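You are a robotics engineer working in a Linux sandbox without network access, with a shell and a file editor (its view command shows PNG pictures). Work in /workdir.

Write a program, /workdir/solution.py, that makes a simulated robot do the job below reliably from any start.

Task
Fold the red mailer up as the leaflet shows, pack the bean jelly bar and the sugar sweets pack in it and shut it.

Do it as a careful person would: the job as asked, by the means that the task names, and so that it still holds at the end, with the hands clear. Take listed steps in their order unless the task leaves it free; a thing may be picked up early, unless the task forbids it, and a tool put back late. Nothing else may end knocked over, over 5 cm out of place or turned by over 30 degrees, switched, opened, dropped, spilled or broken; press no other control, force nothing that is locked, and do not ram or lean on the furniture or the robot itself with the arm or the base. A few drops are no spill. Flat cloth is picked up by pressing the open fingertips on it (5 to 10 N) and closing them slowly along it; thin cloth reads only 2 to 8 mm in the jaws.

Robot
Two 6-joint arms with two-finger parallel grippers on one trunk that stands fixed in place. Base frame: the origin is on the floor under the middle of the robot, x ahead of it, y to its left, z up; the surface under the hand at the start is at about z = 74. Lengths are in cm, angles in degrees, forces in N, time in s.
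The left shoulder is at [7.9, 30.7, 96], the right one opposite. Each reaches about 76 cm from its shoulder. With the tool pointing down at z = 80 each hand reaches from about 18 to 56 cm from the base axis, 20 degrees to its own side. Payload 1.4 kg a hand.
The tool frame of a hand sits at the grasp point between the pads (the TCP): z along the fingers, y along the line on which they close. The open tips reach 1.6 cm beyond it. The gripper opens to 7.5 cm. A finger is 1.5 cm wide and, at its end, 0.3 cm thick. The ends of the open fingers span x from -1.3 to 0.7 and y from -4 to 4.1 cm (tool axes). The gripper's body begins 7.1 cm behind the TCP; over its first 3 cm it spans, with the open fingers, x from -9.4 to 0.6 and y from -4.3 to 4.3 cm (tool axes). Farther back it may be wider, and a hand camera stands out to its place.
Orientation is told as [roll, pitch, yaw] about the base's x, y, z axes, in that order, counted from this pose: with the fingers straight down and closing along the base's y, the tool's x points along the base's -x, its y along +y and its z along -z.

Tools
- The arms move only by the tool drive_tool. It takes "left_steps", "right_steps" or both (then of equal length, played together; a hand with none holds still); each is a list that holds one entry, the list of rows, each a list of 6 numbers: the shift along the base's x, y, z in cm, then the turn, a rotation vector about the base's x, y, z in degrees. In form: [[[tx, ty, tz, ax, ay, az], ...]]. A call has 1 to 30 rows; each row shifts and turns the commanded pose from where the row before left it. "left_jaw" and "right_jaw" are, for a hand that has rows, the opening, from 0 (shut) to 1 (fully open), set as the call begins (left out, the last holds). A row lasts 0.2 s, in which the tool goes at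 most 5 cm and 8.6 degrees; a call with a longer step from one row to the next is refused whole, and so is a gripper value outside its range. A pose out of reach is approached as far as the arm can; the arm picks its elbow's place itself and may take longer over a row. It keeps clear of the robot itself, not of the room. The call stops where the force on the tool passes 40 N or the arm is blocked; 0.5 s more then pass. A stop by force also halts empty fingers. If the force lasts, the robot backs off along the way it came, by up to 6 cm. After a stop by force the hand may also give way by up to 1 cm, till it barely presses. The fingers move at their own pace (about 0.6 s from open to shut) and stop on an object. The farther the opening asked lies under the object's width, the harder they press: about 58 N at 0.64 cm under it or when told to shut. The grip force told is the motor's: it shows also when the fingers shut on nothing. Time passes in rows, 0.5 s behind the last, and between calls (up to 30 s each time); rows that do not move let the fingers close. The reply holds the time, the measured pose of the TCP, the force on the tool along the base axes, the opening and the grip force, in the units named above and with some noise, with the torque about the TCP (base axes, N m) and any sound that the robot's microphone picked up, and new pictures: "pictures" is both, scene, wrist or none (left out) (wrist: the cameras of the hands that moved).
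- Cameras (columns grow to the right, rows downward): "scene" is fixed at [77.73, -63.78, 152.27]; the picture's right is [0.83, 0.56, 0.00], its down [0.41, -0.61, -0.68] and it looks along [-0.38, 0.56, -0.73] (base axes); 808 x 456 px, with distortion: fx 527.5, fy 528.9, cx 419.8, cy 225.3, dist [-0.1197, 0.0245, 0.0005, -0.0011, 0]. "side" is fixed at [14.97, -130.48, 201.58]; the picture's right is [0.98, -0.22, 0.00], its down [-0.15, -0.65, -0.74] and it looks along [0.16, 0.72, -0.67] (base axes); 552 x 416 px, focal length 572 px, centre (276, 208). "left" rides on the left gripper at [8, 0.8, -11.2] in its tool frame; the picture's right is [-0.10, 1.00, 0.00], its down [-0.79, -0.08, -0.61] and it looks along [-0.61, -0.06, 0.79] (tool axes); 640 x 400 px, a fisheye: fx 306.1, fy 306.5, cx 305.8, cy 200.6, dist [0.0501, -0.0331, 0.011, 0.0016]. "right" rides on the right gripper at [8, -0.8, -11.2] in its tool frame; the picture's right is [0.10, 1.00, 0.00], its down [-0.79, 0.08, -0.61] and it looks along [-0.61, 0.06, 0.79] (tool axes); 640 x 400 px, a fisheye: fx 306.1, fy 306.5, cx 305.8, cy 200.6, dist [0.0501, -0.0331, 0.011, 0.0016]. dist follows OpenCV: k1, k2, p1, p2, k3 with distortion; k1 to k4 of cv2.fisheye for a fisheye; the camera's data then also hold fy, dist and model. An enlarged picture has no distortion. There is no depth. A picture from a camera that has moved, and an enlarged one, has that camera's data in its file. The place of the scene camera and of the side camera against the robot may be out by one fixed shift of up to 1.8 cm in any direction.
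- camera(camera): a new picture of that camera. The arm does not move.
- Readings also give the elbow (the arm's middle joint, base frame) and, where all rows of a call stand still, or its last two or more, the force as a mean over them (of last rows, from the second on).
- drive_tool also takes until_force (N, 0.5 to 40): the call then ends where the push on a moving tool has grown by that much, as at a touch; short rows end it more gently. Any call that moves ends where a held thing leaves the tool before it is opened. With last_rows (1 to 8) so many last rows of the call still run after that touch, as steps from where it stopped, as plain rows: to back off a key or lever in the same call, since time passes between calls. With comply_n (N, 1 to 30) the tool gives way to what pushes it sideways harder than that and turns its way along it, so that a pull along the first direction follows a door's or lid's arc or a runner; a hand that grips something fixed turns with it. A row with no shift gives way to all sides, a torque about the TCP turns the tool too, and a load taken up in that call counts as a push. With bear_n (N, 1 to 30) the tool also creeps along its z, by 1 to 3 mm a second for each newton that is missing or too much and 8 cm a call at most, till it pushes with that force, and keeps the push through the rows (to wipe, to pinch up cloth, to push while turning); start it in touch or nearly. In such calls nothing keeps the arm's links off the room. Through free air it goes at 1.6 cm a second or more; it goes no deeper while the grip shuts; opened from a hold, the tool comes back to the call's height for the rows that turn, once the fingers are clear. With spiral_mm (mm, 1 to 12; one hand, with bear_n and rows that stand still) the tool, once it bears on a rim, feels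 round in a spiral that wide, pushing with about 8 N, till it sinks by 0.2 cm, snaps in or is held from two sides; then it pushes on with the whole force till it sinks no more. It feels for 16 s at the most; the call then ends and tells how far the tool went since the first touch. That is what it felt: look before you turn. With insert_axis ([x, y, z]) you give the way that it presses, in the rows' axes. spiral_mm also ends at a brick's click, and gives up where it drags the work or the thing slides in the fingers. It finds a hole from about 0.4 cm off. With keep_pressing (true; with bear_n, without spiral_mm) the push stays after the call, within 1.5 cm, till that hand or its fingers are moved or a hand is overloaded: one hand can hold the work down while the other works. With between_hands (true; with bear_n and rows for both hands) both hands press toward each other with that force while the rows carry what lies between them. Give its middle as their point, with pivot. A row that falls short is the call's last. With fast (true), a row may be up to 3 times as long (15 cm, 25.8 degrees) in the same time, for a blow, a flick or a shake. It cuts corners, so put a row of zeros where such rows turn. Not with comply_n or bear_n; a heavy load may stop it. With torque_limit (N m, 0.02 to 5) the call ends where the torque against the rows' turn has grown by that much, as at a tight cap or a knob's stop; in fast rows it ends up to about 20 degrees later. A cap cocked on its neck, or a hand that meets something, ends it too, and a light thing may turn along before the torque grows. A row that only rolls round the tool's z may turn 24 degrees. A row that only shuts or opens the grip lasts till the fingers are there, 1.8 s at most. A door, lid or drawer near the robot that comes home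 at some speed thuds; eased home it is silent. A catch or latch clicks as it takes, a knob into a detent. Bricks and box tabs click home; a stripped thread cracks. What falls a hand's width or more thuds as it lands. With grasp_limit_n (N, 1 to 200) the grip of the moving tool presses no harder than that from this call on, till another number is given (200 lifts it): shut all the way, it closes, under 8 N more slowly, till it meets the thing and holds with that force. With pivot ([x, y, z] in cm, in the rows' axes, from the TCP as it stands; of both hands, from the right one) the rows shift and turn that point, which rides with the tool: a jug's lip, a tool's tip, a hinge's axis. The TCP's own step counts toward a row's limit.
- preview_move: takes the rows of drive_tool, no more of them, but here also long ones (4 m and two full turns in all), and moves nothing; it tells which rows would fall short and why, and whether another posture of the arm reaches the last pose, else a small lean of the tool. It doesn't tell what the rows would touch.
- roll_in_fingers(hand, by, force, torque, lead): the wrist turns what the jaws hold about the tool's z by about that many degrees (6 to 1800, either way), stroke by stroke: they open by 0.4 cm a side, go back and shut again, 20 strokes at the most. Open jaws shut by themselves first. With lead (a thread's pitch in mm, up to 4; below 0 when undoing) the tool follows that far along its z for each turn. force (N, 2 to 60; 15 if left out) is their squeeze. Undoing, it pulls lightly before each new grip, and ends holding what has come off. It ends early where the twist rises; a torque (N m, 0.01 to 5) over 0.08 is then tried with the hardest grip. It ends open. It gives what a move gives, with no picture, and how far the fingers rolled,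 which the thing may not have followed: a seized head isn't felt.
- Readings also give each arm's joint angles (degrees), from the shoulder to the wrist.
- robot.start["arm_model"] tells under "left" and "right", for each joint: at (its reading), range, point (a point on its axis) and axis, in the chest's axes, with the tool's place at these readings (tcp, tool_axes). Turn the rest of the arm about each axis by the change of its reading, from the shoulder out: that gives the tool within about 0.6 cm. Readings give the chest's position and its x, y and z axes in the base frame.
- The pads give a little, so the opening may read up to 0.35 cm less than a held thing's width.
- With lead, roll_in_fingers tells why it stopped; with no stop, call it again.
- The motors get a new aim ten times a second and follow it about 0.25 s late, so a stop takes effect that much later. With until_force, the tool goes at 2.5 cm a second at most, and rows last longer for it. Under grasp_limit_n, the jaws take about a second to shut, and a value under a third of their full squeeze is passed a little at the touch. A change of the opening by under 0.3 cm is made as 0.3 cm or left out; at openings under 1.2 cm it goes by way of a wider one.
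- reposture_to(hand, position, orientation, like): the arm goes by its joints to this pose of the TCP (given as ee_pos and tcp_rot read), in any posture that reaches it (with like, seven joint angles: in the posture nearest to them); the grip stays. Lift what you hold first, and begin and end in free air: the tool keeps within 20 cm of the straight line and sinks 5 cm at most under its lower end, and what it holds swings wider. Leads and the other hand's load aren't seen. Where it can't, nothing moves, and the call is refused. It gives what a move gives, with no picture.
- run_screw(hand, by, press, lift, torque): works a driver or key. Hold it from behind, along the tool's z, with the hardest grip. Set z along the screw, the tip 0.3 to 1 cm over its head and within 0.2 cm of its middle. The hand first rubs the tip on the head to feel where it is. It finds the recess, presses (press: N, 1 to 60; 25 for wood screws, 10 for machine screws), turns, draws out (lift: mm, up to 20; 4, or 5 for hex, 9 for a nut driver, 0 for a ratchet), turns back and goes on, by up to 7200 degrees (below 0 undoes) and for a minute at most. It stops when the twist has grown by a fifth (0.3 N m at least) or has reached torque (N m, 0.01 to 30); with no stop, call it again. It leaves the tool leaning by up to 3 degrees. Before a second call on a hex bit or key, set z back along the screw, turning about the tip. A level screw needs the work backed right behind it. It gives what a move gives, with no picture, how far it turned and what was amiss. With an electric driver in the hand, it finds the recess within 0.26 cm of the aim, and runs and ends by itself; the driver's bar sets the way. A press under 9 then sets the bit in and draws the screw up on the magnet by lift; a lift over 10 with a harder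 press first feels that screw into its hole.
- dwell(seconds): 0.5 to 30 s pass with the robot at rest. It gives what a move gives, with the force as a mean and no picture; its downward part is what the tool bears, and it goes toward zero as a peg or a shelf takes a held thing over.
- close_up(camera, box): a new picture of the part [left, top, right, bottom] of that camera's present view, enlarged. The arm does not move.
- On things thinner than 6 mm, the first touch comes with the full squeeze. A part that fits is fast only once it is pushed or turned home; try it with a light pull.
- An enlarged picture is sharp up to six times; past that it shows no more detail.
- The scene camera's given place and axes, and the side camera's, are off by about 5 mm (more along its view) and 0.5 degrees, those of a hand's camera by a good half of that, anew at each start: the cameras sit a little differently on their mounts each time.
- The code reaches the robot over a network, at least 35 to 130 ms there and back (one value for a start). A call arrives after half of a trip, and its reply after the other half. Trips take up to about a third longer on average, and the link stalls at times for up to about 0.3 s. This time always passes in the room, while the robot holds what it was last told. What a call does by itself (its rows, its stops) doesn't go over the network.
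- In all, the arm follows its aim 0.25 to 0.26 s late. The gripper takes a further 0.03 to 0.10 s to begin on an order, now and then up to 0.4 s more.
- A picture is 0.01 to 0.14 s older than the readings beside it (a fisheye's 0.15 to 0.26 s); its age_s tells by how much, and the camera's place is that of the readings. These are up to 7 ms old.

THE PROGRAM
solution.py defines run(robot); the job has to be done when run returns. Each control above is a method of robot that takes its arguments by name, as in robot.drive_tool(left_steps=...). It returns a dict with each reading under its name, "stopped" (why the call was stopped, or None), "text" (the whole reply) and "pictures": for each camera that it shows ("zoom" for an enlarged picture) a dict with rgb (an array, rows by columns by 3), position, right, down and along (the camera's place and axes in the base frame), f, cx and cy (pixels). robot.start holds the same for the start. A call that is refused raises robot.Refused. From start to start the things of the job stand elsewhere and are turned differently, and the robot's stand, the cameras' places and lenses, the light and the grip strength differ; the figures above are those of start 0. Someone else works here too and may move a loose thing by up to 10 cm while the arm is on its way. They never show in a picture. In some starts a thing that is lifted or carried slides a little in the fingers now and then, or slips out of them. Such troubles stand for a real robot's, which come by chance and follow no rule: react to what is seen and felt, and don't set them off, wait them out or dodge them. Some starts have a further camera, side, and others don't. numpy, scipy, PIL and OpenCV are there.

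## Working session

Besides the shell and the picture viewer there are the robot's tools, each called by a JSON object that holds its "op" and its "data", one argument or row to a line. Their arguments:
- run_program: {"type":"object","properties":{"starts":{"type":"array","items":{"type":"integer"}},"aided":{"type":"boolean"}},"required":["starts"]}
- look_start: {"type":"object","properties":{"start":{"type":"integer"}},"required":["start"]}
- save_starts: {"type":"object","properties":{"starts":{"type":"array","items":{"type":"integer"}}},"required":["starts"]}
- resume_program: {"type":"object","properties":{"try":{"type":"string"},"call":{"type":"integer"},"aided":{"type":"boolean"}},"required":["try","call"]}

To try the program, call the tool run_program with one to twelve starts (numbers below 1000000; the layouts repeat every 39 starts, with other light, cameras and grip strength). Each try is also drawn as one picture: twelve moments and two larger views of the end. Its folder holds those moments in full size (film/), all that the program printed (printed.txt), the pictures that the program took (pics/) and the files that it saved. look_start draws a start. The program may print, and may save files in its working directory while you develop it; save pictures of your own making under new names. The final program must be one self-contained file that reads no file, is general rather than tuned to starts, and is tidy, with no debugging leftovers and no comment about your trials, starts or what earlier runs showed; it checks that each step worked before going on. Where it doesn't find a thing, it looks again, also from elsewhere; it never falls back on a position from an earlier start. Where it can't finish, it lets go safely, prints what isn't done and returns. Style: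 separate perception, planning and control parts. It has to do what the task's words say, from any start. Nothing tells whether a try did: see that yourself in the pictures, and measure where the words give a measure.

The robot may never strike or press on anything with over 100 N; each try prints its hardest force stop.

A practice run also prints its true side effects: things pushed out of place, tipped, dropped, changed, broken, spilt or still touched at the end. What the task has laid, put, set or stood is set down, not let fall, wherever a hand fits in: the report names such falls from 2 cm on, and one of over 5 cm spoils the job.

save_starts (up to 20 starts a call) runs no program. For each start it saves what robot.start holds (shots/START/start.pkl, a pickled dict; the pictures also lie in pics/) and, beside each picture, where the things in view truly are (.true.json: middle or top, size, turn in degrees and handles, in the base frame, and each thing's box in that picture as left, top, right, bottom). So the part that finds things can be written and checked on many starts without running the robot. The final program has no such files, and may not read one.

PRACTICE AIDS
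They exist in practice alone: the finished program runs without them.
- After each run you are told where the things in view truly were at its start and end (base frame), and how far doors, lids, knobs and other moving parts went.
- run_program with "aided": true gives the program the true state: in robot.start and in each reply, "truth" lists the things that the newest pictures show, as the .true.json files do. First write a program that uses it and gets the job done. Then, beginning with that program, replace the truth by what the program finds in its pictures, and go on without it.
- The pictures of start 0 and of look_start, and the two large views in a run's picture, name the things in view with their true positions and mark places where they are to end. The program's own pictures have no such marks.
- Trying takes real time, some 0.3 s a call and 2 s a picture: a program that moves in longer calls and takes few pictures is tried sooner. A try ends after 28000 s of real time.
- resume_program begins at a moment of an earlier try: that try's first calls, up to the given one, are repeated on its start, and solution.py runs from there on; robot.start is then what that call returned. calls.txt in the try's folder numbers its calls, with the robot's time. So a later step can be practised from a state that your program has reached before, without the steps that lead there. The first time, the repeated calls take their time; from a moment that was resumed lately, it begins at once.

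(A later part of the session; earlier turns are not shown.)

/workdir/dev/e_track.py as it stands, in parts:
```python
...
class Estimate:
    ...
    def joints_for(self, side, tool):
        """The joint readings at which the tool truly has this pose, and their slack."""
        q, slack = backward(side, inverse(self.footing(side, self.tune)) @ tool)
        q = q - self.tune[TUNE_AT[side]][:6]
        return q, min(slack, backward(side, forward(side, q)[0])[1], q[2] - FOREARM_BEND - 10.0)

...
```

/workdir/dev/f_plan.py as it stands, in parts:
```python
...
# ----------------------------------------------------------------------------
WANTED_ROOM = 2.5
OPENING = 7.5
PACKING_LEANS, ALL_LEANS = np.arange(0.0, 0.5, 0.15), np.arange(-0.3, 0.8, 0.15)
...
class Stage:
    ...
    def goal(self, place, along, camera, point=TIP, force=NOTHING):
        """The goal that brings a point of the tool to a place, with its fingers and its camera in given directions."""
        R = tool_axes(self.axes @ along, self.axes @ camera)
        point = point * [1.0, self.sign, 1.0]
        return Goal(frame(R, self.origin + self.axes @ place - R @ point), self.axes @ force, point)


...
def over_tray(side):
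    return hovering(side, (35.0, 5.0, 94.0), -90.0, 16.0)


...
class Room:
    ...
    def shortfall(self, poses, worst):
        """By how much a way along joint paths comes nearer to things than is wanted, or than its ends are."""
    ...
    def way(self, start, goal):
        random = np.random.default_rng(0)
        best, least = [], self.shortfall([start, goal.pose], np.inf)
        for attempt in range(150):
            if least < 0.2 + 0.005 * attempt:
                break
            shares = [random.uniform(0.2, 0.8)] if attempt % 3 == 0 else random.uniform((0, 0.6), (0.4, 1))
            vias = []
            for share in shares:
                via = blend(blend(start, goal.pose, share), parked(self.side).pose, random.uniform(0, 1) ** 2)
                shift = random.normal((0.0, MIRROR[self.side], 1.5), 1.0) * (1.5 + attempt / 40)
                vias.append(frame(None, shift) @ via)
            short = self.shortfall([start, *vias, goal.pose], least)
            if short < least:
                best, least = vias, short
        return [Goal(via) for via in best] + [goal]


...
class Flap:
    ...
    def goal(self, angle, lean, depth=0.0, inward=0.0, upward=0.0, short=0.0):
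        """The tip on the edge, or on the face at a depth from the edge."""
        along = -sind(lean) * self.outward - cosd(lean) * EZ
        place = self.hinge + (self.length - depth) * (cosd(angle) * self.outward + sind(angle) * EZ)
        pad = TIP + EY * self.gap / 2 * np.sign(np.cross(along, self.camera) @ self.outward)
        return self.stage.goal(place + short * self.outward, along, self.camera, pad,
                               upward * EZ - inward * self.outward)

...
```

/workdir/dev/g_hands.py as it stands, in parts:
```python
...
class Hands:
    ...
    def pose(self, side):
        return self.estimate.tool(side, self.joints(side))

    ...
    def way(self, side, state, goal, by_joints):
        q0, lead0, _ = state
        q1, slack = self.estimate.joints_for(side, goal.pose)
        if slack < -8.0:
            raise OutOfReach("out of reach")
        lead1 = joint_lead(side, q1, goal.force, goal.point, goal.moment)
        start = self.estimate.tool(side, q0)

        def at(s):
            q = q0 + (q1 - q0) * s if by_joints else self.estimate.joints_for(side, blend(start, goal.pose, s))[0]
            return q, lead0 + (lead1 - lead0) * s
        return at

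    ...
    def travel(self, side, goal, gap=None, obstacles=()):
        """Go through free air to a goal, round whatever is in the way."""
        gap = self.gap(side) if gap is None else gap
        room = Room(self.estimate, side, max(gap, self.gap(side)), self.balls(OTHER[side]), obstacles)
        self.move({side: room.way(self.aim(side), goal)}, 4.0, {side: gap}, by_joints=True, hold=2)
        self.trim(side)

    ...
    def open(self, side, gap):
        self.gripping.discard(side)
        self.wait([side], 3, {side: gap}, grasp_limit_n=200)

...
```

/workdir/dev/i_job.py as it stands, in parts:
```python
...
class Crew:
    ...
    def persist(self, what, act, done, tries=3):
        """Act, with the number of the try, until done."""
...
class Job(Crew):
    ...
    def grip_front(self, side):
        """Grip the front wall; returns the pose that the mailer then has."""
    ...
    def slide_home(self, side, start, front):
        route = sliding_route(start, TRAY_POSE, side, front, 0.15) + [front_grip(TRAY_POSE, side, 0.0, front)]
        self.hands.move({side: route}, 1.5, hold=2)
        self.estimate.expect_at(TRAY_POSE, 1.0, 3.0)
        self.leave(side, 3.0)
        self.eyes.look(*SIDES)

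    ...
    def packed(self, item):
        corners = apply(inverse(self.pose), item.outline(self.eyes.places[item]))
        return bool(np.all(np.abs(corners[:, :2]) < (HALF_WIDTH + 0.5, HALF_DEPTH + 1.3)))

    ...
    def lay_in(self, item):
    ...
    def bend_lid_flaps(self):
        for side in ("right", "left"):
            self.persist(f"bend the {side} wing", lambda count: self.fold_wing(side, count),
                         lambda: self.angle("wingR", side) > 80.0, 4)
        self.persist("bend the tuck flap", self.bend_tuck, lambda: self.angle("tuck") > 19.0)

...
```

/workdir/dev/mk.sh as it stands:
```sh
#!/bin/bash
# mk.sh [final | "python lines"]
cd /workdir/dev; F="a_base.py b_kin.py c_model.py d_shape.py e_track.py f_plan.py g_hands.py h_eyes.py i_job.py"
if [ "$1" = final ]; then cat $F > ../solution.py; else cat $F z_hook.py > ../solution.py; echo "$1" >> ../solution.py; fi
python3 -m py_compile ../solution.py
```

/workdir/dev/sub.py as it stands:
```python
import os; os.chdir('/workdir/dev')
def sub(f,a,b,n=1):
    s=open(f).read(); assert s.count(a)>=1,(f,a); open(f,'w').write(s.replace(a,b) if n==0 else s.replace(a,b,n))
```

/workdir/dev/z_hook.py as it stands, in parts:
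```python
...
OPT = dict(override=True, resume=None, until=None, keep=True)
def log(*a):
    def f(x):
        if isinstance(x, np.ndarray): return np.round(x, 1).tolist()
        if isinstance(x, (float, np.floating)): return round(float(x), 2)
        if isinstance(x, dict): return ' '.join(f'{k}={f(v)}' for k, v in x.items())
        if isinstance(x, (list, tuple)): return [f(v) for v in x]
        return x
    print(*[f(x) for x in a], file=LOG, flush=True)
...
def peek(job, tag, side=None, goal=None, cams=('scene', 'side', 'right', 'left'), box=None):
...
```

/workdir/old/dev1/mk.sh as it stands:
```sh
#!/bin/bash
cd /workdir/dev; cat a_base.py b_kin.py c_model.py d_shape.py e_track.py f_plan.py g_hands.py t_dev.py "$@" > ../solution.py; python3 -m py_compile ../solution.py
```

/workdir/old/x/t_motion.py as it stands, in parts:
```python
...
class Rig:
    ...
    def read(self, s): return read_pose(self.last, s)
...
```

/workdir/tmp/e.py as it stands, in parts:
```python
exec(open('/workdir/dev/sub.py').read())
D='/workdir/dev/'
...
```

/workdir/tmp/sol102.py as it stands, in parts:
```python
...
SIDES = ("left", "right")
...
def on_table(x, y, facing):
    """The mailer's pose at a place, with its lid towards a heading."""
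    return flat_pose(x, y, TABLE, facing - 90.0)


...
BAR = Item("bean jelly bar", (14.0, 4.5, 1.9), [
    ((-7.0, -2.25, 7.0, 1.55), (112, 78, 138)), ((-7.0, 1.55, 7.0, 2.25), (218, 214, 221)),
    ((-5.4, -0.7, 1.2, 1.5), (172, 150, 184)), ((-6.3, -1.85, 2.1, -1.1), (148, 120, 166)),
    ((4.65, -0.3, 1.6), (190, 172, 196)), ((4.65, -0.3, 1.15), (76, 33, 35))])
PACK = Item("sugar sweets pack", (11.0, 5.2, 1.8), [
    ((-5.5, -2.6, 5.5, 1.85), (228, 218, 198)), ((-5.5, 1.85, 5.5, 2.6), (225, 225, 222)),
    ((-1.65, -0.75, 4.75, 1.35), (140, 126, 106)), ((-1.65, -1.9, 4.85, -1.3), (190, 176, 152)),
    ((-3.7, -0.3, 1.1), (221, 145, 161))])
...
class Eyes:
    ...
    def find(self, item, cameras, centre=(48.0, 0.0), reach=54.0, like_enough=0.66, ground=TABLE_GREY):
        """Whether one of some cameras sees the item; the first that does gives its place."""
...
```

```bash
cd /workdir/dev && python3 - <<'EOF'
exec(open('/workdir/dev/sub.py').read())
sub('f_plan.py','WANTED_ROOM = 2.5\n','WANTED_ROOM, LEAST_SLACK = 2.5, -8.0\n')
sub('f_plan.py','''            short = self.shortfall([start, *vias, goal.pose], least)
''','''            if any(self.estimate.joints_for(self.side, via)[1] < LEAST_SLACK for via in vias):
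                continue
            short = self.shortfall([start, *vias, goal.pose], least)
''')
sub('g_hands.py','if slack < -8.0:','if slack < LEAST_SLACK:')
EOF
cd /workdir && python3 - <<'EOF'
s=open('tmp/probe.txt').read()
s=s[:s.index("        for s in SIDES:\n            job.travel(s, over_tray(s), OPENING)\n            for i in (BAR, PACK): job.eyes.find(i, (s,), job.pose[:2, 3], 5.0")]
s+='''        job.persist('lay the pack in', lambda _: job.lay_in(PACK), lambda: job.packed(PACK), 1)
        job.slide_home('right', job.grip_front('right'), 89.0)
        globals()['TRAY_POSE'] = on_table(40.5, 1.0, 9.0); job.slide_home('right', job.grip_front('right'), 89.0); globals()['TRAY_POSE'] = on_table(40.0, 0.0, 0.0)
        globals()['TRAY_POSE'] = on_table(40.0, 0.0, 3.0); peek(job, 'turned')
        _rc = Job.recentre
        def rc(self):
            if self.fell_short: globals()['TRAY_POSE'] = on_table(40.0, 0.0, 0.0)
            _rc(self); peek(job, 'recentred')
        Job.recentre = rc
        OPT['until'] = 'bend the left wing'
        job.bend_lid_flaps()
    except Enough: pass
    except Exception: log(traceback.format_exc())
'''
s=s.replace("        job.slide_home('right', job.grip_front('right'), 89.0)\n        globals","        globals")
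open('tmp/probe2.txt','w').write(s)
EOF
dev/mk.sh "$(cat tmp/probe2.txt)"
```

```text
(no output)
```

{"op": "resume_program", "data": {
  "try": "098_start1076",
  "call": 550,
  "aided": true
}}

```text
start 1076: the program ran to its end; ended at 1328 s after 147 calls; force stops 1, the hardest at 40 N; side effects: gift flap is still touched; picture: runs/103_start1076/film.png
truly, at the start (base frame, cm): red mailer middle [26.0, 14.7, 74.1], turned -105.0 degrees; bean jelly bar middle [46.5, 39.4, 74.9], turned -156.0 degrees; red mailer inside top [26.3, 14.6, 74.3], turned -105.0 degrees; sugar sweets pack middle [25.3, -37.3, 74.9], turned 164.0 degrees; red mailer left inner wall middle [31.4, 34.9, 74.1], turned to 0.0 degrees (shut 90.0, open 0.0); red mailer left wall top middle [30.5, 31.6, 74.1], turned to 0.0 degrees (shut 90.0, open 0.0); red mailer left front ear middle [20.1, 30.2, 74.1], turned to -0.0 degrees (shut 90.0, open 0.0); red mailer left outer wall middle [29.6, 28.2, 74.1], turned to 0.0 degrees (shut 90.0, open 0.0); red mailer right inner wall middle [20.5, -5.5, 74.1], turned to 0.0 degrees (shut 90.0, open 0.0); red mailer left back ear middle [38.8, 25.2, 74.1], turned to 0.0 degrees (shut 90.0, open 0.0); red mailer right wall top middle [21.4, -2.2, 74.1], turned to 0.0 degrees (shut 90.0, open 0.0); red mailer right back ear middle [31.8, -0.9, 74.1], turned to 0.0 degrees (shut 90.0, open 0.0); red mailer right lid wing middle [41.7, -2.1, 74.1], turned to 0.0 degrees (shut 90.0, open 0.0)
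truly, at the end (base frame, cm): red mailer middle [40.4, 0.4, 74.2], turned -91.0 degrees; bean jelly bar middle [44.6, 0.2, 75.2], turned 89.0 degrees; red mailer inside top [40.8, 0.4, 74.3], turned -91.0 degrees; sugar sweets pack middle [38.8, 0.8, 75.2], turned -91.0 degrees; red mailer tuck flap middle [46.4, 0.3, 96.2], turned to -3.4 degrees (shut 90.0, open 0.0); red mailer right lid wing middle [44.3, -8.9, 87.0], turned to 102.0 degrees (shut 90.0, open 0.0); red mailer lid middle [46.7, 0.3, 86.9], turned to 2.9 degrees (shut 90.0, open 0.0); red mailer right wall top middle [40.3, -10.1, 80.5], turned to 86.5 degrees (shut 90.0, open 0.0); red mailer left lid wing middle [46.8, 12.4, 87.1], turned to 1.2 degrees (shut 90.0, open 0.0); red mailer right outer wall middle [40.3, -10.5, 77.3], turned to 89.6 degrees (shut 90.0, open 0.0); red mailer right inner wall middle [40.3, -9.8, 77.4], turned to 92.8 degrees (shut 90.0, open 0.0); red mailer right front ear middle [36.6, -10.1, 77.2], turned to 89.6 degrees (shut 90.0, open 0.0); red mailer left wall top middle [40.5, 10.9, 80.4], turned to 93.3 degrees (shut 90.0, open 0.0); red mailer back wall middle [47.1, 0.3, 77.3], turned to 90.2 degrees (shut 90.0, open 0.0); red mailer left inner wall middle [40.5, 10.5, 77.3], turned to 86.1 degrees (shut 90.0, open 0.0); red mailer left outer wall middle [40.5, 11.2, 77.3], turned to 89.6 degrees (shut 90.0, open 0.0)
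truly, parts that move: red mailer left inner wall turns from 90 (shut) to 0 (open) degrees: 0 at the start, 0 to 86.1 on the way, 86.1 at the end; red mailer left wall top turns from 90 (shut) to 0 (open) degrees: 0 at the start, 0 to 93.3 on the way, 93.3 at the end; red mailer left front ear turns from 90 (shut) to 0 (open) degrees: -0 at the start, -0 to 89.6 on the way, 89.6 at the end; red mailer left outer wall turns from 90 (shut) to 0 (open) degrees: 0 at the start, 0 to 89.6 on the way, 89.6 at the end; red mailer right inner wall turns from 90 (shut) to 0 (open) degrees: 0 at the start, 0 to 92.8 on the way, 92.8 at the end; red mailer left back ear turns from 90 (shut) to 0 (open) degrees: 0 at the start, 0 to 89.6 on the way, 89.6 at the end; red mailer right wall top turns from 90 (shut) to 0 (open) degrees: 0 at the start, 0 to 86.6 on the way, 86.5 at the end; red mailer right back ear turns from 90 (shut) to 0 (open) degrees: 0 at the start, 0 to 0 on the way, 0 at the end
```

```bash
cd /workdir && sed -n '/lay the pack/,$p' runs/103_start1076/log.txt | sed 's/rimL=87(T93) innerL=93(T86)//' | cut -c1-230; dev/mk.sh "
OPT['override']=False; OPT['until']='fold the left front ear'
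_tir = turned_into_reach
def turned_into_reach(estimate, side, floor, front):
    global slack_of
    inner = slack_of
    slack_of = lambda *a: inner(*a) - FORCED[0]
    try: pose = _tir(estimate, side, floor, front)
    finally: slack_of = inner
    log('   turned', where(pose), 'from', where(estimate.pose)); return pose
FORCED = [0.0]
_run2 = run
def run(robot):
    FORCED[0] = 0.0 if abs(robot.start['right_ee_pos'][0] - $(python3 -c "
import json,glob,re
print(0)")) < 0 else 0.0
    bar = [t for t in robot.start['truth'] if t['name'] == 'bean jelly bar']
    FORCED[0] = 0.0 if bar and abs(bar[0]['centre'][0] - 28.5) < 0.3 else 22.0
    _run2(robot)
"
```

```text
== [36] lay the pack in #0
  [37] suga right 0.88 [45.3, -38.9, 180.0] true [45.3, -38.7, 74.9] 180.0 0 
  [39] suga right 0.88 [44.9, -38.8, 180.0] true [45.3, -38.7, 74.9] 180.0 0 
[46] 1168s lay_in:2249<logged:2542 [39.4, -0.0, -0.2] off [-0.4, -0.0, 0.6]  m0.84/0.05 1s 
  [55] suga right 0.82 [38.3, 0.4, -88.5] true [38.5, 0.4, 75.2] -91.0 0 
[58] 1189s lay_in:2258<logged:2542 [39.8, -0.2, 0.2] off [-0.4, -0.1, 0.3]  m0.79/0.06 0s 
[61] 1193s come_to:1717<grip_card:1774 [39.9, -0.3, 0.6] off [-0.2, -0.2, 0.7]  m0.58/0.04 0s 
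[73] 1208s slide_home:2024 [40.3, 0.8, 7.5] off [-0.4, 0.0, 0.4]  m0.83/0.06 0s 
[76] turned [40.7, 0.8, 7.0] [-0.0, -0.02] back=90 front=89 innerL=86 innerR=93 outerL=90 outerR=90 rimL=93 rimR=86 bean=[0.2, 4.2, 1.2, 0, 0] suga=[-0.4, -1.6, 1.2, 0, 0]
== [76] bend the right wing #0
[79] recentred [40.7, 0.8, 7.0] [-0.0, -0.02] bean=[0.2, 4.2, 1.2, 0, 0] suga=[-0.4, -1.6, 1.2, 0, 0]
[82] 1213s come_to:1717<grip_card:1774 [40.5, 0.3, 6.7] off [-0.1, -0.5, -0.3]  m0.69/0.06 0s 
  [87] ! slack -13 right travel:1703<come_to:1716<fold:1784
  [87] MISHAP out of reach travel:1703<come_to:1716<fold:1784
[95] 1234s _hpersist:2543<bend_lid_flaps:2299 [40.3, 0.9, 7.0] off [-0.4, 0.0, 0.4]  m0.84/0.07 1s 
== [95] bend the right wing #1
[98] 1239s come_to:1717<grip_card:1774 [40.5, 0.7, 7.1] off [-0.2, -0.1, 0.6]  m0.63/0.04 0s 
[109] 1253s slide_home:2024<recentre:2033 [40.1, 0.3, 0.4] off [-0.4, -0.0, 0.4]  m0.83/0.07 0s 
[112] recentred [40.5, 0.3, 0.0] [0.0, -0.02] bean=[0.2, 4.2, 1.2, 0, 0] suga=[-0.4, -1.6, 1.2, 0, 0]
[115] 1258s come_to:1717<grip_card:1774 [40.2, -0.1, -0.2] off [-0.3, -0.4, -0.2]  m0.71/0.08 0s 
[123] 1272s come_to:1717<fold:1784 [40.1, 0.3, 0.2] off [-0.4, -0.0, 0.2]  m0.73/0.04 0s 
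[146] 1328s fold_wing:2274<logged:2542 [40.2, 0.2, -0.4] off [-0.2, -0.2, 0.1] lid=4 tuck=-3 wingR=100  m0.82/0.03 0s 
== [146] until bend the left wing
```

{"op": "run_program", "data": {
  "starts": [1054,1057],
  "aided": true
}}

```text
start 1054: the program ran to its end; ended at 434 s after 184 calls; force stops 0; side effects: none; picture: runs/104_start1054/film.png
truly, at the start (base frame, cm): red mailer middle [38.4, 13.3, 74.1], turned -139.0 degrees; bean jelly bar middle [28.5, 40.2, 74.9], turned 104.0 degrees; red mailer inside top [38.6, 13.0, 74.3], turned -139.0 degrees; sugar sweets pack middle [40.8, -32.3, 74.9], turned -41.0 degrees; red mailer front wall middle [31.9, 20.6, 74.1], turned to 0.0 degrees (shut 90.0, open 0.0); red mailer left front ear middle [42.2, 29.4, 74.1], turned to -0.0 degrees (shut 90.0, open 0.0); red mailer right front ear middle [21.8, 11.7, 74.1], turned to -0.0 degrees (shut 90.0, open 0.0); red mailer left outer wall middle [48.9, 22.5, 74.1], turned to 0.0 degrees (shut 90.0, open 0.0); red mailer right outer wall middle [27.8, 4.1, 74.1], turned to 0.0 degrees (shut 90.0, open 0.0); red mailer left wall top middle [51.6, 24.8, 74.1], turned to 0.0 degrees (shut 90.0, open 0.0); red mailer back wall middle [44.8, 5.9, 74.1], turned to -0.0 degrees (shut 90.0, open 0.0); red mailer right wall top middle [25.2, 1.8, 74.1], turned to 0.0 degrees (shut 90.0, open 0.0); red mailer left inner wall middle [54.1, 27.0, 74.1], turned to 0.0 degrees (shut 90.0, open 0.0); red mailer left back ear middle [54.9, 14.8, 74.1], turned to 0.0 degrees (shut 90.0, open 0.0); red mailer right inner wall middle [22.6, -0.5, 74.1], turned to 0.0 degrees (shut 90.0, open 0.0); red mailer right back ear middle [34.6, -2.9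, 74.1], turned to 0.0 degrees (shut 90.0, open 0.0)
truly, at the end (base frame, cm): red mailer middle [38.9, -0.4, 74.2], turned -91.0 degrees; bean jelly bar middle [28.5, 40.2, 74.9], turned 104.0 degrees; red mailer inside top [39.3, -0.4, 74.3], turned -91.0 degrees; sugar sweets pack middle [43.6, -39.0, 74.9], turned 0.0 degrees; red mailer right inner wall middle [38.5, -21.3, 74.2], turned to 0.0 degrees (shut 90.0, open 0.0); red mailer right front ear middle [31.2, -13.7, 77.1], turned to -12.3 degrees (shut 90.0, open 0.0); red mailer left front ear middle [31.7, 13.1, 77.1], turned to -12.3 degrees (shut 90.0, open 0.0); red mailer left inner wall middle [39.2, 20.5, 74.2], turned to 0.1 degrees (shut 90.0, open 0.0); red mailer right wall top middle [38.6, -17.9, 74.2], turned to 0.0 degrees (shut 90.0, open 0.0); red mailer left wall top middle [39.2, 17.1, 74.2], turned to -0.0 degrees (shut 90.0, open 0.0); red mailer right outer wall middle [38.6, -14.4, 74.2], turned to 0.5 degrees (shut 90.0, open 0.0); red mailer left outer wall middle [39.1, 13.6, 74.2], turned to 0.0 degrees (shut 90.0, open 0.0); red mailer right back ear middle [47.0, -14.0, 76.6], turned to 0.3 degrees (shut 90.0, open 0.0); red mailer right lid wing middle [52.8, -12.7, 84.7], turned to 0.8 degrees (shut 90.0, open 0.0); red mailer left back ear middle [47.5, 12.9, 76.6], turned to 0.1 degrees (shut 90.0, open 0.0); red mailer left lid wing middle [53.2, 11.4, 84.7], turned to 0.2 degrees (shut 90.0, open 0.0)
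truly, parts that move: red mailer front wall turns from 90 (shut) to 0 (open) degrees: 0 at the start, 0 to 147.2 on the way, 87.9 at the end; red mailer left front ear turns from 90 (shut) to 0 (open) degrees: -0 at the start, -26.2 to -0 on the way, -12.3 at the end; red mailer right front ear turns from 90 (shut) to 0 (open) degrees: -0 at the start, -26.2 to -0 on the way, -12.3 at the end; red mailer left outer wall turns from 90 (shut) to 0 (open) degrees: 0 at the start, -0.1 to 1 on the way, 0 at the end; red mailer right outer wall turns from 90 (shut) to 0 (open) degrees: 0 at the start, 0 to 1.9 on the way, 0.5 at the end; red mailer left wall top turns from 90 (shut) to 0 (open) degrees: 0 at the start, -0.4 to 0.2 on the way, -0 at the end; red mailer back wall turns from 90 (shut) to 0 (open) degrees: -0 at the start, -0 to 129.9 on the way, 54.8 at the end; red mailer right wall top turns from 90 (shut) to 0 (open) degrees: 0 at the start, 0 to 0.2 on the way, 0 at the end

start 1057: the program ran to its end; ended at 425 s after 172 calls; force stops 0; side effects: none; picture: runs/104_start1057/film.png
truly, at the start (base frame, cm): red mailer middle [42.6, 4.4, 74.1], turned -89.0 degrees; bean jelly bar middle [62.5, 32.5, 74.9], turned 159.0 degrees; red mailer inside top [43.0, 4.4, 74.3], turned -89.0 degrees; sugar sweets pack middle [57.9, -27.8, 74.9], turned -153.0 degrees; red mailer left inner wall middle [42.1, 25.3, 74.1], turned to 0.0 degrees (shut 90.0, open 0.0); red mailer left wall top middle [42.2, 21.9, 74.1], turned to 0.0 degrees (shut 90.0, open 0.0); red mailer right inner wall middle [43.0, -16.5, 74.1], turned to 0.0 degrees (shut 90.0, open 0.0); red mailer left front ear middle [32.6, 17.7, 74.1], turned to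 -0.0 degrees (shut 90.0, open 0.0); red mailer left outer wall middle [42.3, 18.4, 74.1], turned to 0.0 degrees (shut 90.0, open 0.0); red mailer right wall top middle [43.0, -13.1, 74.1], turned to 0.0 degrees (shut 90.0, open 0.0); red mailer right front ear middle [33.2, -9.3, 74.1], turned to -0.0 degrees (shut 90.0, open 0.0)
truly, at the end (base frame, cm): red mailer middle [39.3, 0.1, 74.2], turned -91.0 degrees; bean jelly bar middle [62.5, 32.5, 74.9], turned 159.0 degrees; red mailer inside top [39.7, 0.1, 74.3], turned -91.0 degrees; sugar sweets pack middle [43.2, -38.3, 74.9], turned -180.0 degrees; red mailer right inner wall middle [39.0, -20.8, 74.2], turned to 0.1 degrees (shut 90.0, open 0.0); red mailer right front ear middle [31.7, -13.2, 77.1], turned to -11.8 degrees (shut 90.0, open 0.0); red mailer left inner wall middle [39.6, 21.0, 74.2], turned to 0.3 degrees (shut 90.0, open 0.0); red mailer left front ear middle [32.1, 13.6, 77.1], turned to -11.8 degrees (shut 90.0, open 0.0); red mailer right wall top middle [39.0, -17.4, 74.2], turned to -0.1 degrees (shut 90.0, open 0.0); red mailer left wall top middle [39.6, 17.6, 74.2], turned to 0.1 degrees (shut 90.0, open 0.0); red mailer right outer wall middle [39.1, -13.9, 74.2], turned to 0.5 degrees (shut 90.0, open 0.0); red mailer left outer wall middle [39.5, 14.1, 74.2], turned to -0.0 degrees (shut 90.0, open 0.0); red mailer right back ear middle [47.4, -13.5, 76.7], turned to 0.4 degrees (shut 90.0, open 0.0); red mailer right lid wing middle [53.1, -12.1, 84.8], turned to 0.2 degrees (shut 90.0, open 0.0); red mailer left back ear middle [47.9, 13.5, 76.7], turned to 0.1 degrees (shut 90.0, open 0.0); red mailer left lid wing middle [53.5, 12.0, 84.8], turned to 0.2 degrees (shut 90.0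, open 0.0)
truly, parts that move: red mailer left inner wall turns from 90 (shut) to 0 (open) degrees: 0 at the start, 0 to 0.3 on the way, 0.3 at the end; red mailer left wall top turns from 90 (shut) to 0 (open) degrees: 0 at the start, 0 to 0.3 on the way, 0.1 at the end; red mailer right inner wall turns from 90 (shut) to 0 (open) degrees: 0 at the start, 0 to 0.1 on the way, 0.1 at the end; red mailer left front ear turns from 90 (shut) to 0 (open) degrees: -0 at the start, -25.2 to -0 on the way, -11.8 at the end; red mailer left outer wall turns from 90 (shut) to 0 (open) degrees: 0 at the start, 0 to 1 on the way, -0 at the end; red mailer right wall top turns from 90 (shut) to 0 (open) degrees: 0 at the start, -0.1 to 0.1 on the way, -0.1 at the end; red mailer right front ear turns from 90 (shut) to 0 (open) degrees: -0 at the start, -25.2 to -0 on the way, -11.8 at the end; red mailer left back ear turns from 90 (shut) to 0 (open) degrees: 0 at the start, 0 to 0.1 on the way, 0.1 at the end
```

```bash
cd /workdir && cp tmp/sol102.py solution.py && for r in runs/104_*; do echo $r; sed -n '/bend the back crease/,$p' $r/log.txt | cut -c1-200; done
```

```text
runs/104_start1054
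== [46] bend the back crease #0
== [46] turn the blank #0
[51] 79s drag:1923<logged:2542 [38.5, 13.7, -49.0] off [0.2, 0.4, -0.1]  m0.94/0.03 1s 
[60] 92s drag:1936<logged:2542 [33.0, 5.2, -49.2] off [0.2, 0.3, 0.0]  m0.93/0.04 1s 
== [60] turn the blank #1
[65] 94s drag:1923<logged:2542 [33.0, 5.3, -49.2] off [0.2, 0.4, -0.1]  m0.93/0.03 1s 
[74] 106s drag:1936<logged:2542 [29.8, 0.5, -2.3] off [0.3, 0.2, 0.2]  m0.96/0.03 1s 
== [74] turn the blank #2
[79] 109s drag:1923<logged:2542 [29.8, 0.7, -2.3] off [0.3, 0.3, 0.3]  m0.97/0.02 0s 
[88] 125s drag:1936<logged:2542 [38.5, -5.7, 44.9] off [0.3, 0.1, 0.0]  m0.93/0.02 1s 
== [88] turn the blank #3
[93] 127s drag:1923<logged:2542 [38.5, -5.6, 45.0] off [0.3, 0.2, 0.1]  m0.94/0.03 1s 
[102] 138s drag:1936<logged:2542 [39.7, -6.4, 58.7] off [0.3, 0.1, 0.2]  m0.95/0.03 1s 
[115] 163s tune_arms:1814<line_up:1942 [39.6, -6.4, 58.7] off [0.3, 0.2, 0.1]  m0.99/0.00 0s 
[126] 179s come_to:1717<press:1769 [39.7, -6.4, 58.7] off [0.3, 0.2, 0.1]  m0.93/0.03 0s 
[134] 191s come_to:1717<raise_floor:1961 [39.7, -6.4, 58.7] off [0.3, 0.2, 0.1]  m0.93/0.04 0s 
[142] 209s come_to:1717<raise_floor:1969 [39.8, -6.5, 59.2] off [0.4, 0.1, 0.1] floor=5 m0.92/0.03 0s 
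[162] 305s raise_floor:1989<logged:2542 [43.8, -2.1, 65.8] off [0.4, 0.1, 0.3] floor=73 m0.93/0.04 1s 
== [162] bend the front crease #0
   turned [43.8, -1.7, 59.8] from [43.8, -2.1, 65.8]
[166] 310s come_to:1717<grip_card:1774 [44.0, -1.9, 66.0] off [0.6, 0.3, 0.4]  m0.68/0.04 0s 
   turned [44.0, -1.5, 60.0] from [44.0, -1.9, 66.0]
   turned [44.0, -1.5, 60.0] from [44.0, -1.9, 66.0]
   turned [44.0, -1.5, 60.0] from [44.0, -1.9, 66.0]
   turned [44.0, -1.5, 60.0] from [44.0, -1.9, 66.0]
[184] 434s slide_home:2024<raise_front:2017 [39.4, -0.2, -0.9] off [0.5, 0.2, -0.1] floor=0 front=84? back=55? front_earR=-10 front_earL=-11 m0.86/0.05 1s 
== [184] until fold the left front ear in
END 184 calls 433.8 s; real 421 cpu 20
runs/104_start1057
== [47] bend the back crease #0
== [47] turn the blank #0
[52] 80s drag:1923<logged:2542 [42.5, 4.1, 1.3] off [-0.1, -0.3, -0.0]  m0.97/0.03 0s 
[61] 94s drag:1936<logged:2542 [32.2, 0.1, 2.4] off [-0.0, -0.4, 0.0]  m0.93/0.03 0s 
== [61] turn the blank #1
[66] 96s drag:1923<logged:2542 [32.1, 0.2, 2.5] off [-0.1, -0.3, 0.2]  m0.96/0.02 1s 
[76] 112s drag:1936<logged:2542 [38.4, -6.0, 47.8] off [-0.1, -0.4, 0.1]  m0.94/0.02 0s 
== [76] turn the blank #2
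[81] 115s drag:1923<logged:2542 [38.5, -6.0, 47.8] off [0.0, -0.4, 0.2]  m0.94/0.02 0s 
[90] 126s drag:1936<logged:2542 [39.8, -6.6, 58.8] off [-0.0, -0.5, 0.2]  m0.95/0.02 1s 
[103] 152s tune_arms:1814<line_up:1942 [39.8, -6.6, 58.7] off [-0.0, -0.4, 0.2]  m0.89/0.00 0s 
[114] 168s come_to:1717<press:1769 [39.8, -6.5, 58.8] off [-0.0, -0.4, 0.2]  m0.94/0.03 0s 
[122] 181s come_to:1717<raise_floor:1961 [39.9, -6.4, 58.8] off [0.0, -0.2, 0.2]  m0.95/0.04 0s 
[130] 199s come_to:1717<raise_floor:1969 [40.0, -6.5, 59.2] off [0.1, -0.4, 0.4] floor=5 m0.94/0.03 0s 
[150] 295s raise_floor:1989<logged:2542 [40.9, -5.6, 60.7] off [0.1, -0.4, 0.3] floor=73 m0.92/0.03 1s 
== [150] bend the front crease #0
   turned [41.1, -4.5, 42.7] from [40.9, -5.6, 60.7]
[154] 300s come_to:1717<grip_card:1774 [40.9, -5.6, 60.6] off [0.0, -0.3, 0.2] front=4 m0.92/0.03 0s 
   turned [41.1, -4.5, 42.6] from [40.9, -5.6, 60.6]
   turned [41.1, -4.5, 42.6] from [40.9, -5.6, 60.6]
   turned [41.1, -4.5, 42.6] from [40.9, -5.6, 60.6]
   turned [41.1, -4.5, 42.6] from [40.9, -5.6, 60.6]
[172] 424s slide_home:2024<raise_front:2017 [39.4, -0.2, -0.8] off [0.1, -0.3, 0.2] floor=0 front=90? back=55? front_earR=-12 front_earL=-12 m0.85/0.04 1s 
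== [172] until fold the left front ear in
END 172 calls 424.3 s; real 394 cpu 18
```

```bash
cd /workdir && dev/mk.sh final && awk 'length>120 {print FILENAME": "FNR": "length}' solution.py; wc -l solution.py; diff tmp/sol102.py solution.py
```

```text
2402 solution.py
814c814
< WANTED_ROOM = 2.5
---
> WANTED_ROOM, LEAST_SLACK = 2.5, -8.0
935a936,937
>             if any(self.estimate.joints_for(self.side, via)[1] < LEAST_SLACK for via in vias):
>                 continue
1218a1221,1230
> def turned_into_reach(estimate, side, floor, front):
>     """The mailer's pose, turned about the front grip as little as the arm needs. The closing fingers turn it so."""
>     def grip(pose):
>         return front_grip(pose, side, floor, front)
> 
>     centre = grip(estimate.pose).pose[:3, 3]
>     poses = [turn_about(centre, EZ * turn) @ estimate.pose for turn in sorted(np.arange(-18.0, 19.0, 3.0), key=abs)]
>     return max(poses, key=lambda pose: min(slack_of(estimate, side, grip(pose).from_behind(5.0)), 0.0))
> 
> 
1358a1371,1374
> class OutOfReach(Mishap):
>     """A goal lies beyond the joints' range."""
> 
> 
1426,1427c1442,1443
<         if slack < -8.0:
<             raise Mishap("out of reach")
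---
>         if slack < LEAST_SLACK:
>             raise OutOfReach("out of reach")
1479c1495
<             raise Mishap("out of reach")
---
>             raise OutOfReach("out of reach")
1655a1672
>         self.fell_short = False
1668a1686
>         self.fell_short = False
1674c1692,1693
<             except Mishap:
---
>             except Mishap as mishap:
>                 self.fell_short = isinstance(mishap, OutOfReach)
1971a1991,1999
>     def grip_front(self, side):
>         """Grip the front wall; returns the pose that the mailer then has."""
>         def taken():
>             angles = within_reach(self.angle("floor"), self.angle("front"))
>             return turned_into_reach(self.estimate, side, *angles), side, *angles
> 
>         self.grip_card(side, lambda: front_grip(*taken()))
>         return taken()[0]
> 
1975,1977c2003
<         self.grip_card(side,
<                        lambda: front_grip(self.pose, side, *within_reach(self.angle("floor"), self.angle("front"))))
<         route, start = [], self.pose
---
>         route, start = [], self.grip_front(side)
1979c2005
<             route, start = lowering_route(self.pose, side, self.angle("floor"), self.angle("front")), LOWERING_POSE
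---
>             route, start = lowering_route(start, side, self.angle("floor"), self.angle("front")), LOWERING_POSE
2001c2027
<         """Take the mailer back to its place by its front wall, if it has wandered."""
---
>         """Take the mailer back to its place by its front wall, if it has wandered or an arm has fallen short of it."""
2003c2029,2030
<         if shift > 3.5 or turn > 8.0:
---
>         if shift > 3.5 or turn > 8.0 or self.fell_short:
>             self.fell_short = False
2006,2007c2033
<             self.grip_card(side, lambda: front_grip(self.pose, side, 0.0, self.angle("front")))
<             self.slide_home(side, self.pose, self.angle("front"))
---
>             self.slide_home(side, self.grip_front(side), self.angle("front"))
2274c2300
<                          lambda: self.angle("wingR", side) > 80.0)
---
>                          lambda: self.angle("wingR", side) > 80.0, 4)
```

```bash
cd /workdir && cp solution.py tmp/sol105.py && mkdir -p dev/bak/105 && cp dev/*.py dev/bak/105/ && python3 -c "import ast;ast.parse(open('solution.py').read());import solution;print('ok')"; python3 -m pyflakes solution.py 2>/dev/null | head; sed -n 1,30p solution.py
```

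```text
ok
import re
from contextlib import suppress

import numpy as np
import cv2
from scipy.spatial.transform import Rotation

# ----------------------------------------------------------------------------
# Geometry helpers
# ----------------------------------------------------------------------------
EX, EY, EZ = np.eye(3)
TOOL_DOWN = np.diag([-1.0, 1.0, -1.0])
SIDES = ("left", "right")


def vec(*values):
    return np.array(values, float)


def unit(v):
    v = np.asarray(v, float)
    return v / max(np.linalg.norm(v), 1e-12)


def cosd(a):
    return np.cos(np.radians(a))


def sind(a):
    return np.sin(np.radians(a))
```

{"op": "run_program", "data": {
  "starts": [1093,1100,1068,1070,1071,1072,1074,1075,1078,1079,1081,1082]
}}

```text
start 1093: the program ran to its end; ended at 973 s after 561 calls; force stops 0; side effects: none; picture: runs/105_start1093/film.png
truly, at the start (base frame, cm): red mailer middle [38.4, 13.3, 74.1], turned -139.0 degrees; bean jelly bar middle [28.5, 40.2, 74.9], turned 104.0 degrees; red mailer inside top [38.6, 13.0, 74.3], turned -139.0 degrees; sugar sweets pack middle [40.8, -32.3, 74.9], turned -41.0 degrees; red mailer front wall middle [31.9, 20.6, 74.1], turned to 0.0 degrees (shut 90.0, open 0.0); red mailer left front ear middle [42.2, 29.4, 74.1], turned to -0.0 degrees (shut 90.0, open 0.0); red mailer right front ear middle [21.8, 11.7, 74.1], turned to -0.0 degrees (shut 90.0, open 0.0); red mailer left outer wall middle [48.9, 22.5, 74.1], turned to 0.0 degrees (shut 90.0, open 0.0); red mailer right inner wall middle [22.6, -0.5, 74.1], turned to 0.0 degrees (shut 90.0, open 0.0); red mailer right wall top middle [25.2, 1.8, 74.1], turned to 0.0 degrees (shut 90.0, open 0.0); red mailer right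 back ear middle [34.6, -2.9, 74.1], turned to 0.0 degrees (shut 90.0, open 0.0); red mailer right outer wall middle [27.8, 4.1, 74.1], turned to 0.0 degrees (shut 90.0, open 0.0); red mailer left wall top middle [51.6, 24.8, 74.1], turned to 0.0 degrees (shut 90.0, open 0.0); red mailer back wall middle [44.8, 5.9, 74.1], turned to -0.0 degrees (shut 90.0, open 0.0); red mailer left inner wall middle [54.1, 27.0, 74.1], turned to 0.0 degrees (shut 90.0, open 0.0); red mailer right lid wing middle [42.2, -9.4, 74.1], turned to 0.0 degrees (shut 90.0, open 0.0)
truly, at the end (base frame, cm): red mailer middle [38.9, -0.4, 74.1], turned -91.0 degrees; bean jelly bar middle [28.5, 40.2, 74.9], turned 104.0 degrees; red mailer inside top [39.3, -0.4, 74.3], turned -91.0 degrees; sugar sweets pack middle [43.7, -39.0, 74.9], turned 0.0 degrees; red mailer right inner wall middle [38.6, -17.1, 82.3], turned to 1.3 degrees (shut 90.0, open 0.0); red mailer right wall top middle [38.6, -15.4, 79.4], turned to 6.4 degrees (shut 90.0, open 0.0); red mailer left inner wall middle [39.2, 20.5, 74.2], turned to 0.1 degrees (shut 90.0, open 0.0); red mailer left wall top middle [39.1, 17.1, 74.2], turned to -0.0 degrees (shut 90.0, open 0.0); red mailer right outer wall middle [38.7, -13.2, 76.6], turned to 51.5 degrees (shut 90.0, open 0.0); red mailer right front ear middle [35.0, -10.9, 77.2], turned to 89.6 degrees (shut 90.0, open 0.0); red mailer left front ear middle [35.3, 10.2, 77.2], turned to 88.1 degrees (shut 90.0, open 0.0); red mailer left outer wall middle [39.1, 13.6, 74.2], turned to 0.0 degrees (shut 90.0, open 0.0); red mailer right lid wing middle [50.8, -12.7, 85.9], turned to 1.5 degrees (shut 90.0, open 0.0); red mailer right back ear middle [44.0, -11.2,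 78.2], turned to 86.7 degrees (shut 90.0, open 0.0); red mailer left lid wing middle [51.2, 11.5, 85.9], turned to 1.3 degrees (shut 90.0, open 0.0); red mailer left back ear middle [44.3, 10.3, 78.2], turned to 84.8 degrees (shut 90.0, open 0.0)
truly, parts that move: red mailer front wall turns from 90 (shut) to 0 (open) degrees: 0 at the start, 0 to 148 on the way, 89 at the end; red mailer left front ear turns from 90 (shut) to 0 (open) degrees: -0 at the start, -27.8 to 147.6 on the way, 88.1 at the end; red mailer right front ear turns from 90 (shut) to 0 (open) degrees: -0 at the start, -27.8 to 149.9 on the way, 89.6 at the end; red mailer left outer wall turns from 90 (shut) to 0 (open) degrees: 0 at the start, 0 to 0.9 on the way, 0 at the end; red mailer right inner wall turns from 90 (shut) to 0 (open) degrees: 0 at the start, 0 to 13.3 on the way, 1.3 at the end; red mailer right wall top turns from 90 (shut) to 0 (open) degrees: 0 at the start, -0.1 to 19.6 on the way, 6.4 at the end; red mailer right back ear turns from 90 (shut) to 0 (open) degrees: 0 at the start, 0 to 145.2 on the way, 86.7 at the end; red mailer right outer wall turns from 90 (shut) to 0 (open) degrees: 0 at the start, 0 to 92.7 on the way, 51.5 at the end
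Stopped (lock the right side). Not done: fold the side walls, pack the sweets, bend the wings and the tuck flap, shut the lid.

start 1100: the program ran to its end; ended at 404 s after 364 calls; force stops 0; side effects: none; picture: runs/105_start1100/film.png
truly, at the start (base frame, cm): red mailer middle [41.2, -12.3, 74.1], turned -102.0 degrees; bean jelly bar middle [53.4, 21.4, 74.9], turned 106.0 degrees; red mailer inside top [41.6, -12.4, 74.3], turned -102.0 degrees; sugar sweets pack middle [53.4, -49.1, 74.9], turned 80.0 degrees; red mailer right front ear middle [28.9, -23.4, 74.1], turned to -0.0 degrees (shut 90.0, open 0.0); red mailer right outer wall middle [38.3, -26.0, 74.1], turned to 0.0 degrees (shut 90.0, open 0.0); red mailer right wall top middle [37.5, -29.4, 74.1], turned to 0.0 degrees (shut 90.0, open 0.0); red mailer right inner wall middle [36.8, -32.8, 74.1], turned to 0.0 degrees (shut 90.0, open 0.0); red mailer front wall middle [31.7, -10.2, 74.1], turned to 0.0 degrees (shut 90.0, open 0.0); red mailer right back ear middle [47.8, -27.5, 74.1], turned to 0.0 degrees (shut 90.0, open 0.0); red mailer back wall middle [50.8, -14.4, 74.1], turned to -0.0 degrees (shut 90.0, open 0.0); red mailer left front ear middle [34.6, 2.9, 74.1], turned to -0.0 degrees (shut 90.0, open 0.0); red mailer right lid wing middle [57.8, -28.2, 74.1], turned to 0.0 degrees (shut 90.0, open 0.0); red mailer left outer wall middle [44.2, 1.4, 74.1], turned to 0.0 degrees (shut 90.0, open 0.0); red mailer lid middle [60.2, -16.4, 74.1], turned to -0.0 degrees (shut 90.0, open 0.0); red mailer left wall top middle [44.9, 4.8, 74.1], turned to 0.0 degrees (shut 90.0, open 0.0)
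truly, at the end (base frame, cm): red mailer middle [30.7, -4.1, 74.2], turned -73.0 degrees; bean jelly bar middle [44.2, 38.2, 74.9], turned 180.0 degrees; red mailer inside top [31.1, -4.0, 74.3], turned -73.0 degrees; sugar sweets pack middle [42.6, -42.9, 74.9], turned 0.0 degrees; red mailer right inner wall middle [36.7, -24.2, 74.2], turned to -0.0 degrees (shut 90.0, open 0.0); red mailer right front ear middle [25.3, -19.8, 74.2], turned to 0.0 degrees (shut 90.0, open 0.0); red mailer right wall top middle [35.7, -20.9, 74.2], turned to 0.1 degrees (shut 90.0, open 0.0); red mailer left inner wall middle [24.8, 16.0, 74.2], turned to 0.1 degrees (shut 90.0, open 0.0); red mailer right outer wall middle [34.7, -17.5, 74.2], turned to 0.0 degrees (shut 90.0, open 0.0); red mailer left wall top middle [25.8, 12.7, 74.2], turned to 0.2 degrees (shut 90.0, open 0.0); red mailer left back ear middle [36.2, 11.6, 74.2], turned to 0.0 degrees (shut 90.0, open 0.0); red mailer left outer wall middle [26.8, 9.3, 74.2], turned to 0.0 degrees (shut 90.0, open 0.0); red mailer right back ear middle [43.8, -14.3, 74.2], turned to 0.0 degrees (shut 90.0, open 0.0); red mailer left lid wing middle [46.1, 13.0, 74.2], turned to 0.0 degrees (shut 90.0, open 0.0); red mailer front wall middle [21.4, -6.9, 74.2], turned to 0.0 degrees (shut 90.0, open 0.0); red mailer left front ear middle [17.6, 6.1, 74.2], turned to 0.0 degrees (shut 90.0, open 0.0)
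truly, parts that move: red mailer right front ear turns from 90 (shut) to 0 (open) degrees: -0 at the start, -0 to -0 on the way, 0 at the end; red mailer right outer wall turns from 90 (shut) to 0 (open) degrees: 0 at the start, 0 to 0 on the way, 0 at the end; red mailer right wall top turns from 90 (shut) to 0 (open) degrees: 0 at the start, 0 to 0.1 on the way, 0.1 at the end; red mailer right inner wall turns from 90 (shut) to 0 (open) degrees: 0 at the start, 0 to 0 on the way, -0 at the end; red mailer front wall turns from 90 (shut) to 0 (open) degrees: 0 at the start, 0 to 0 on the way, 0 at the end; red mailer right back ear turns from 90 (shut) to 0 (open) degrees: 0 at the start, 0 to 0 on the way, 0 at the end; red mailer back wall turns from 90 (shut) to 0 (open) degrees: -0 at the start, -0 to -0 on the way, -0 at the end; red mailer left front ear turns from 90 (shut) to 0 (open) degrees: -0 at the start, -0 to -0 on the way, 0 at the end
Stopped (turn the blank). Not done: fold the front and back walls up, fold the ears in, fold the side walls, pack the sweets, bend the wings and the tuck flap, shut the lid.

start 1068: the program ran to its end; ended at 1302 s after 708 calls; force stops 0; side effects: none; picture: runs/105_start1068/film.png
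truly, at the start (base frame, cm): red mailer middle [37.2, -4.1, 74.1], turned -1.0 degrees; bean jelly bar middle [40.8, 40.4, 74.9], turned 106.0 degrees; red mailer inside top [37.2, -3.7, 74.3], turned -1.0 degrees; sugar sweets pack middle [52.7, -25.3, 74.9], turned 88.0 degrees; red mailer lid middle [37.5, 15.4, 74.1], turned to 0.0 degrees (shut 90.0, open 0.0); red mailer front wall middle [37.1, -13.8, 74.1], turned to 0.0 degrees (shut 90.0, open 0.0); red mailer left front ear middle [23.6, -13.5, 74.1], turned to -0.0 degrees (shut 90.0, open 0.0); red mailer tuck flap middle [37.6, 24.7, 74.1], turned to -0.0 degrees (shut 90.0, open 0.0); red mailer back wall middle [37.4, 5.8, 74.1], turned to -0.0 degrees (shut 90.0, open 0.0); red mailer left lid wing middle [25.4, 15.7, 74.1], turned to 0.0 degrees (shut 90.0, open 0.0); red mailer left outer wall middle [23.2, -3.9, 74.1], turned to -0.0 degrees (shut 90.0, open 0.0); red mailer right lid wing middle [49.6, 15.4, 74.1], turned to 0.0 degrees (shut 90.0, open 0.0); red mailer left wall top middle [19.7, -3.8, 74.1], turned to -0.0 degrees (shut 90.0, open 0.0); red mailer left back ear middle [23.9, 5.8, 74.1], turned to 0.0 degrees (shut 90.0, open 0.0); red mailer left inner wall middle [16.3, -3.8, 74.1], turned to -0.0 degrees (shut 90.0, open 0.0); red mailer right front ear middle [50.6, -13.9, 74.1], turned to -0.0 degrees (shut 90.0, open 0.0)
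truly, at the end (base frame, cm): red mailer middle [40.1, -2.0, 74.1], turned -59.0 degrees; bean jelly bar middle [43.6, -0.3, 75.2], turned -61.0 degrees; red mailer inside top [40.5, -1.8, 74.3], turned -59.0 degrees; sugar sweets pack middle [37.5, -2.6, 75.2], turned -62.0 degrees; red mailer right front ear middle [42.3, -13.0, 77.2], turned to 89.6 degrees (shut 90.0, open 0.0); red mailer left wall top middle [34.8, 7.0, 80.5], turned to 87.1 degrees (shut 90.0, open 0.0); red mailer right wall top middle [45.5, -11.1, 80.5], turned to 81.0 degrees (shut 90.0, open 0.0); red mailer left back ear middle [37.9, 8.8, 77.1], turned to 89.6 degrees (shut 90.0, open 0.0); red mailer left outer wall middle [34.6, 7.3, 77.3], turned to 89.6 degrees (shut 90.0, open 0.0); red mailer right outer wall middle [45.7, -11.4, 77.3], turned to 89.6 degrees (shut 90.0, open 0.0); red mailer right lid wing middle [45.1, -10.4, 77.9], turned to 89.1 degrees (shut 90.0, open 0.0); red mailer right inner wall middle [45.3, -10.8, 77.5], turned to 98.3 degrees (shut 90.0, open 0.0); red mailer left inner wall middle [35.0, 6.7, 77.4], turned to 92.2 degrees (shut 90.0, open 0.0); red mailer left lid wing middle [35.2, 6.3, 77.9], turned to 89.5 degrees (shut 90.0, open 0.0); red mailer front wall middle [34.4, -5.4, 77.3], turned to 89.3 degrees (shut 90.0, open 0.0); red mailer tuck flap middle [34.7, -5.3, 77.2], turned to 88.1 degrees (shut 90.0, open 0.0)
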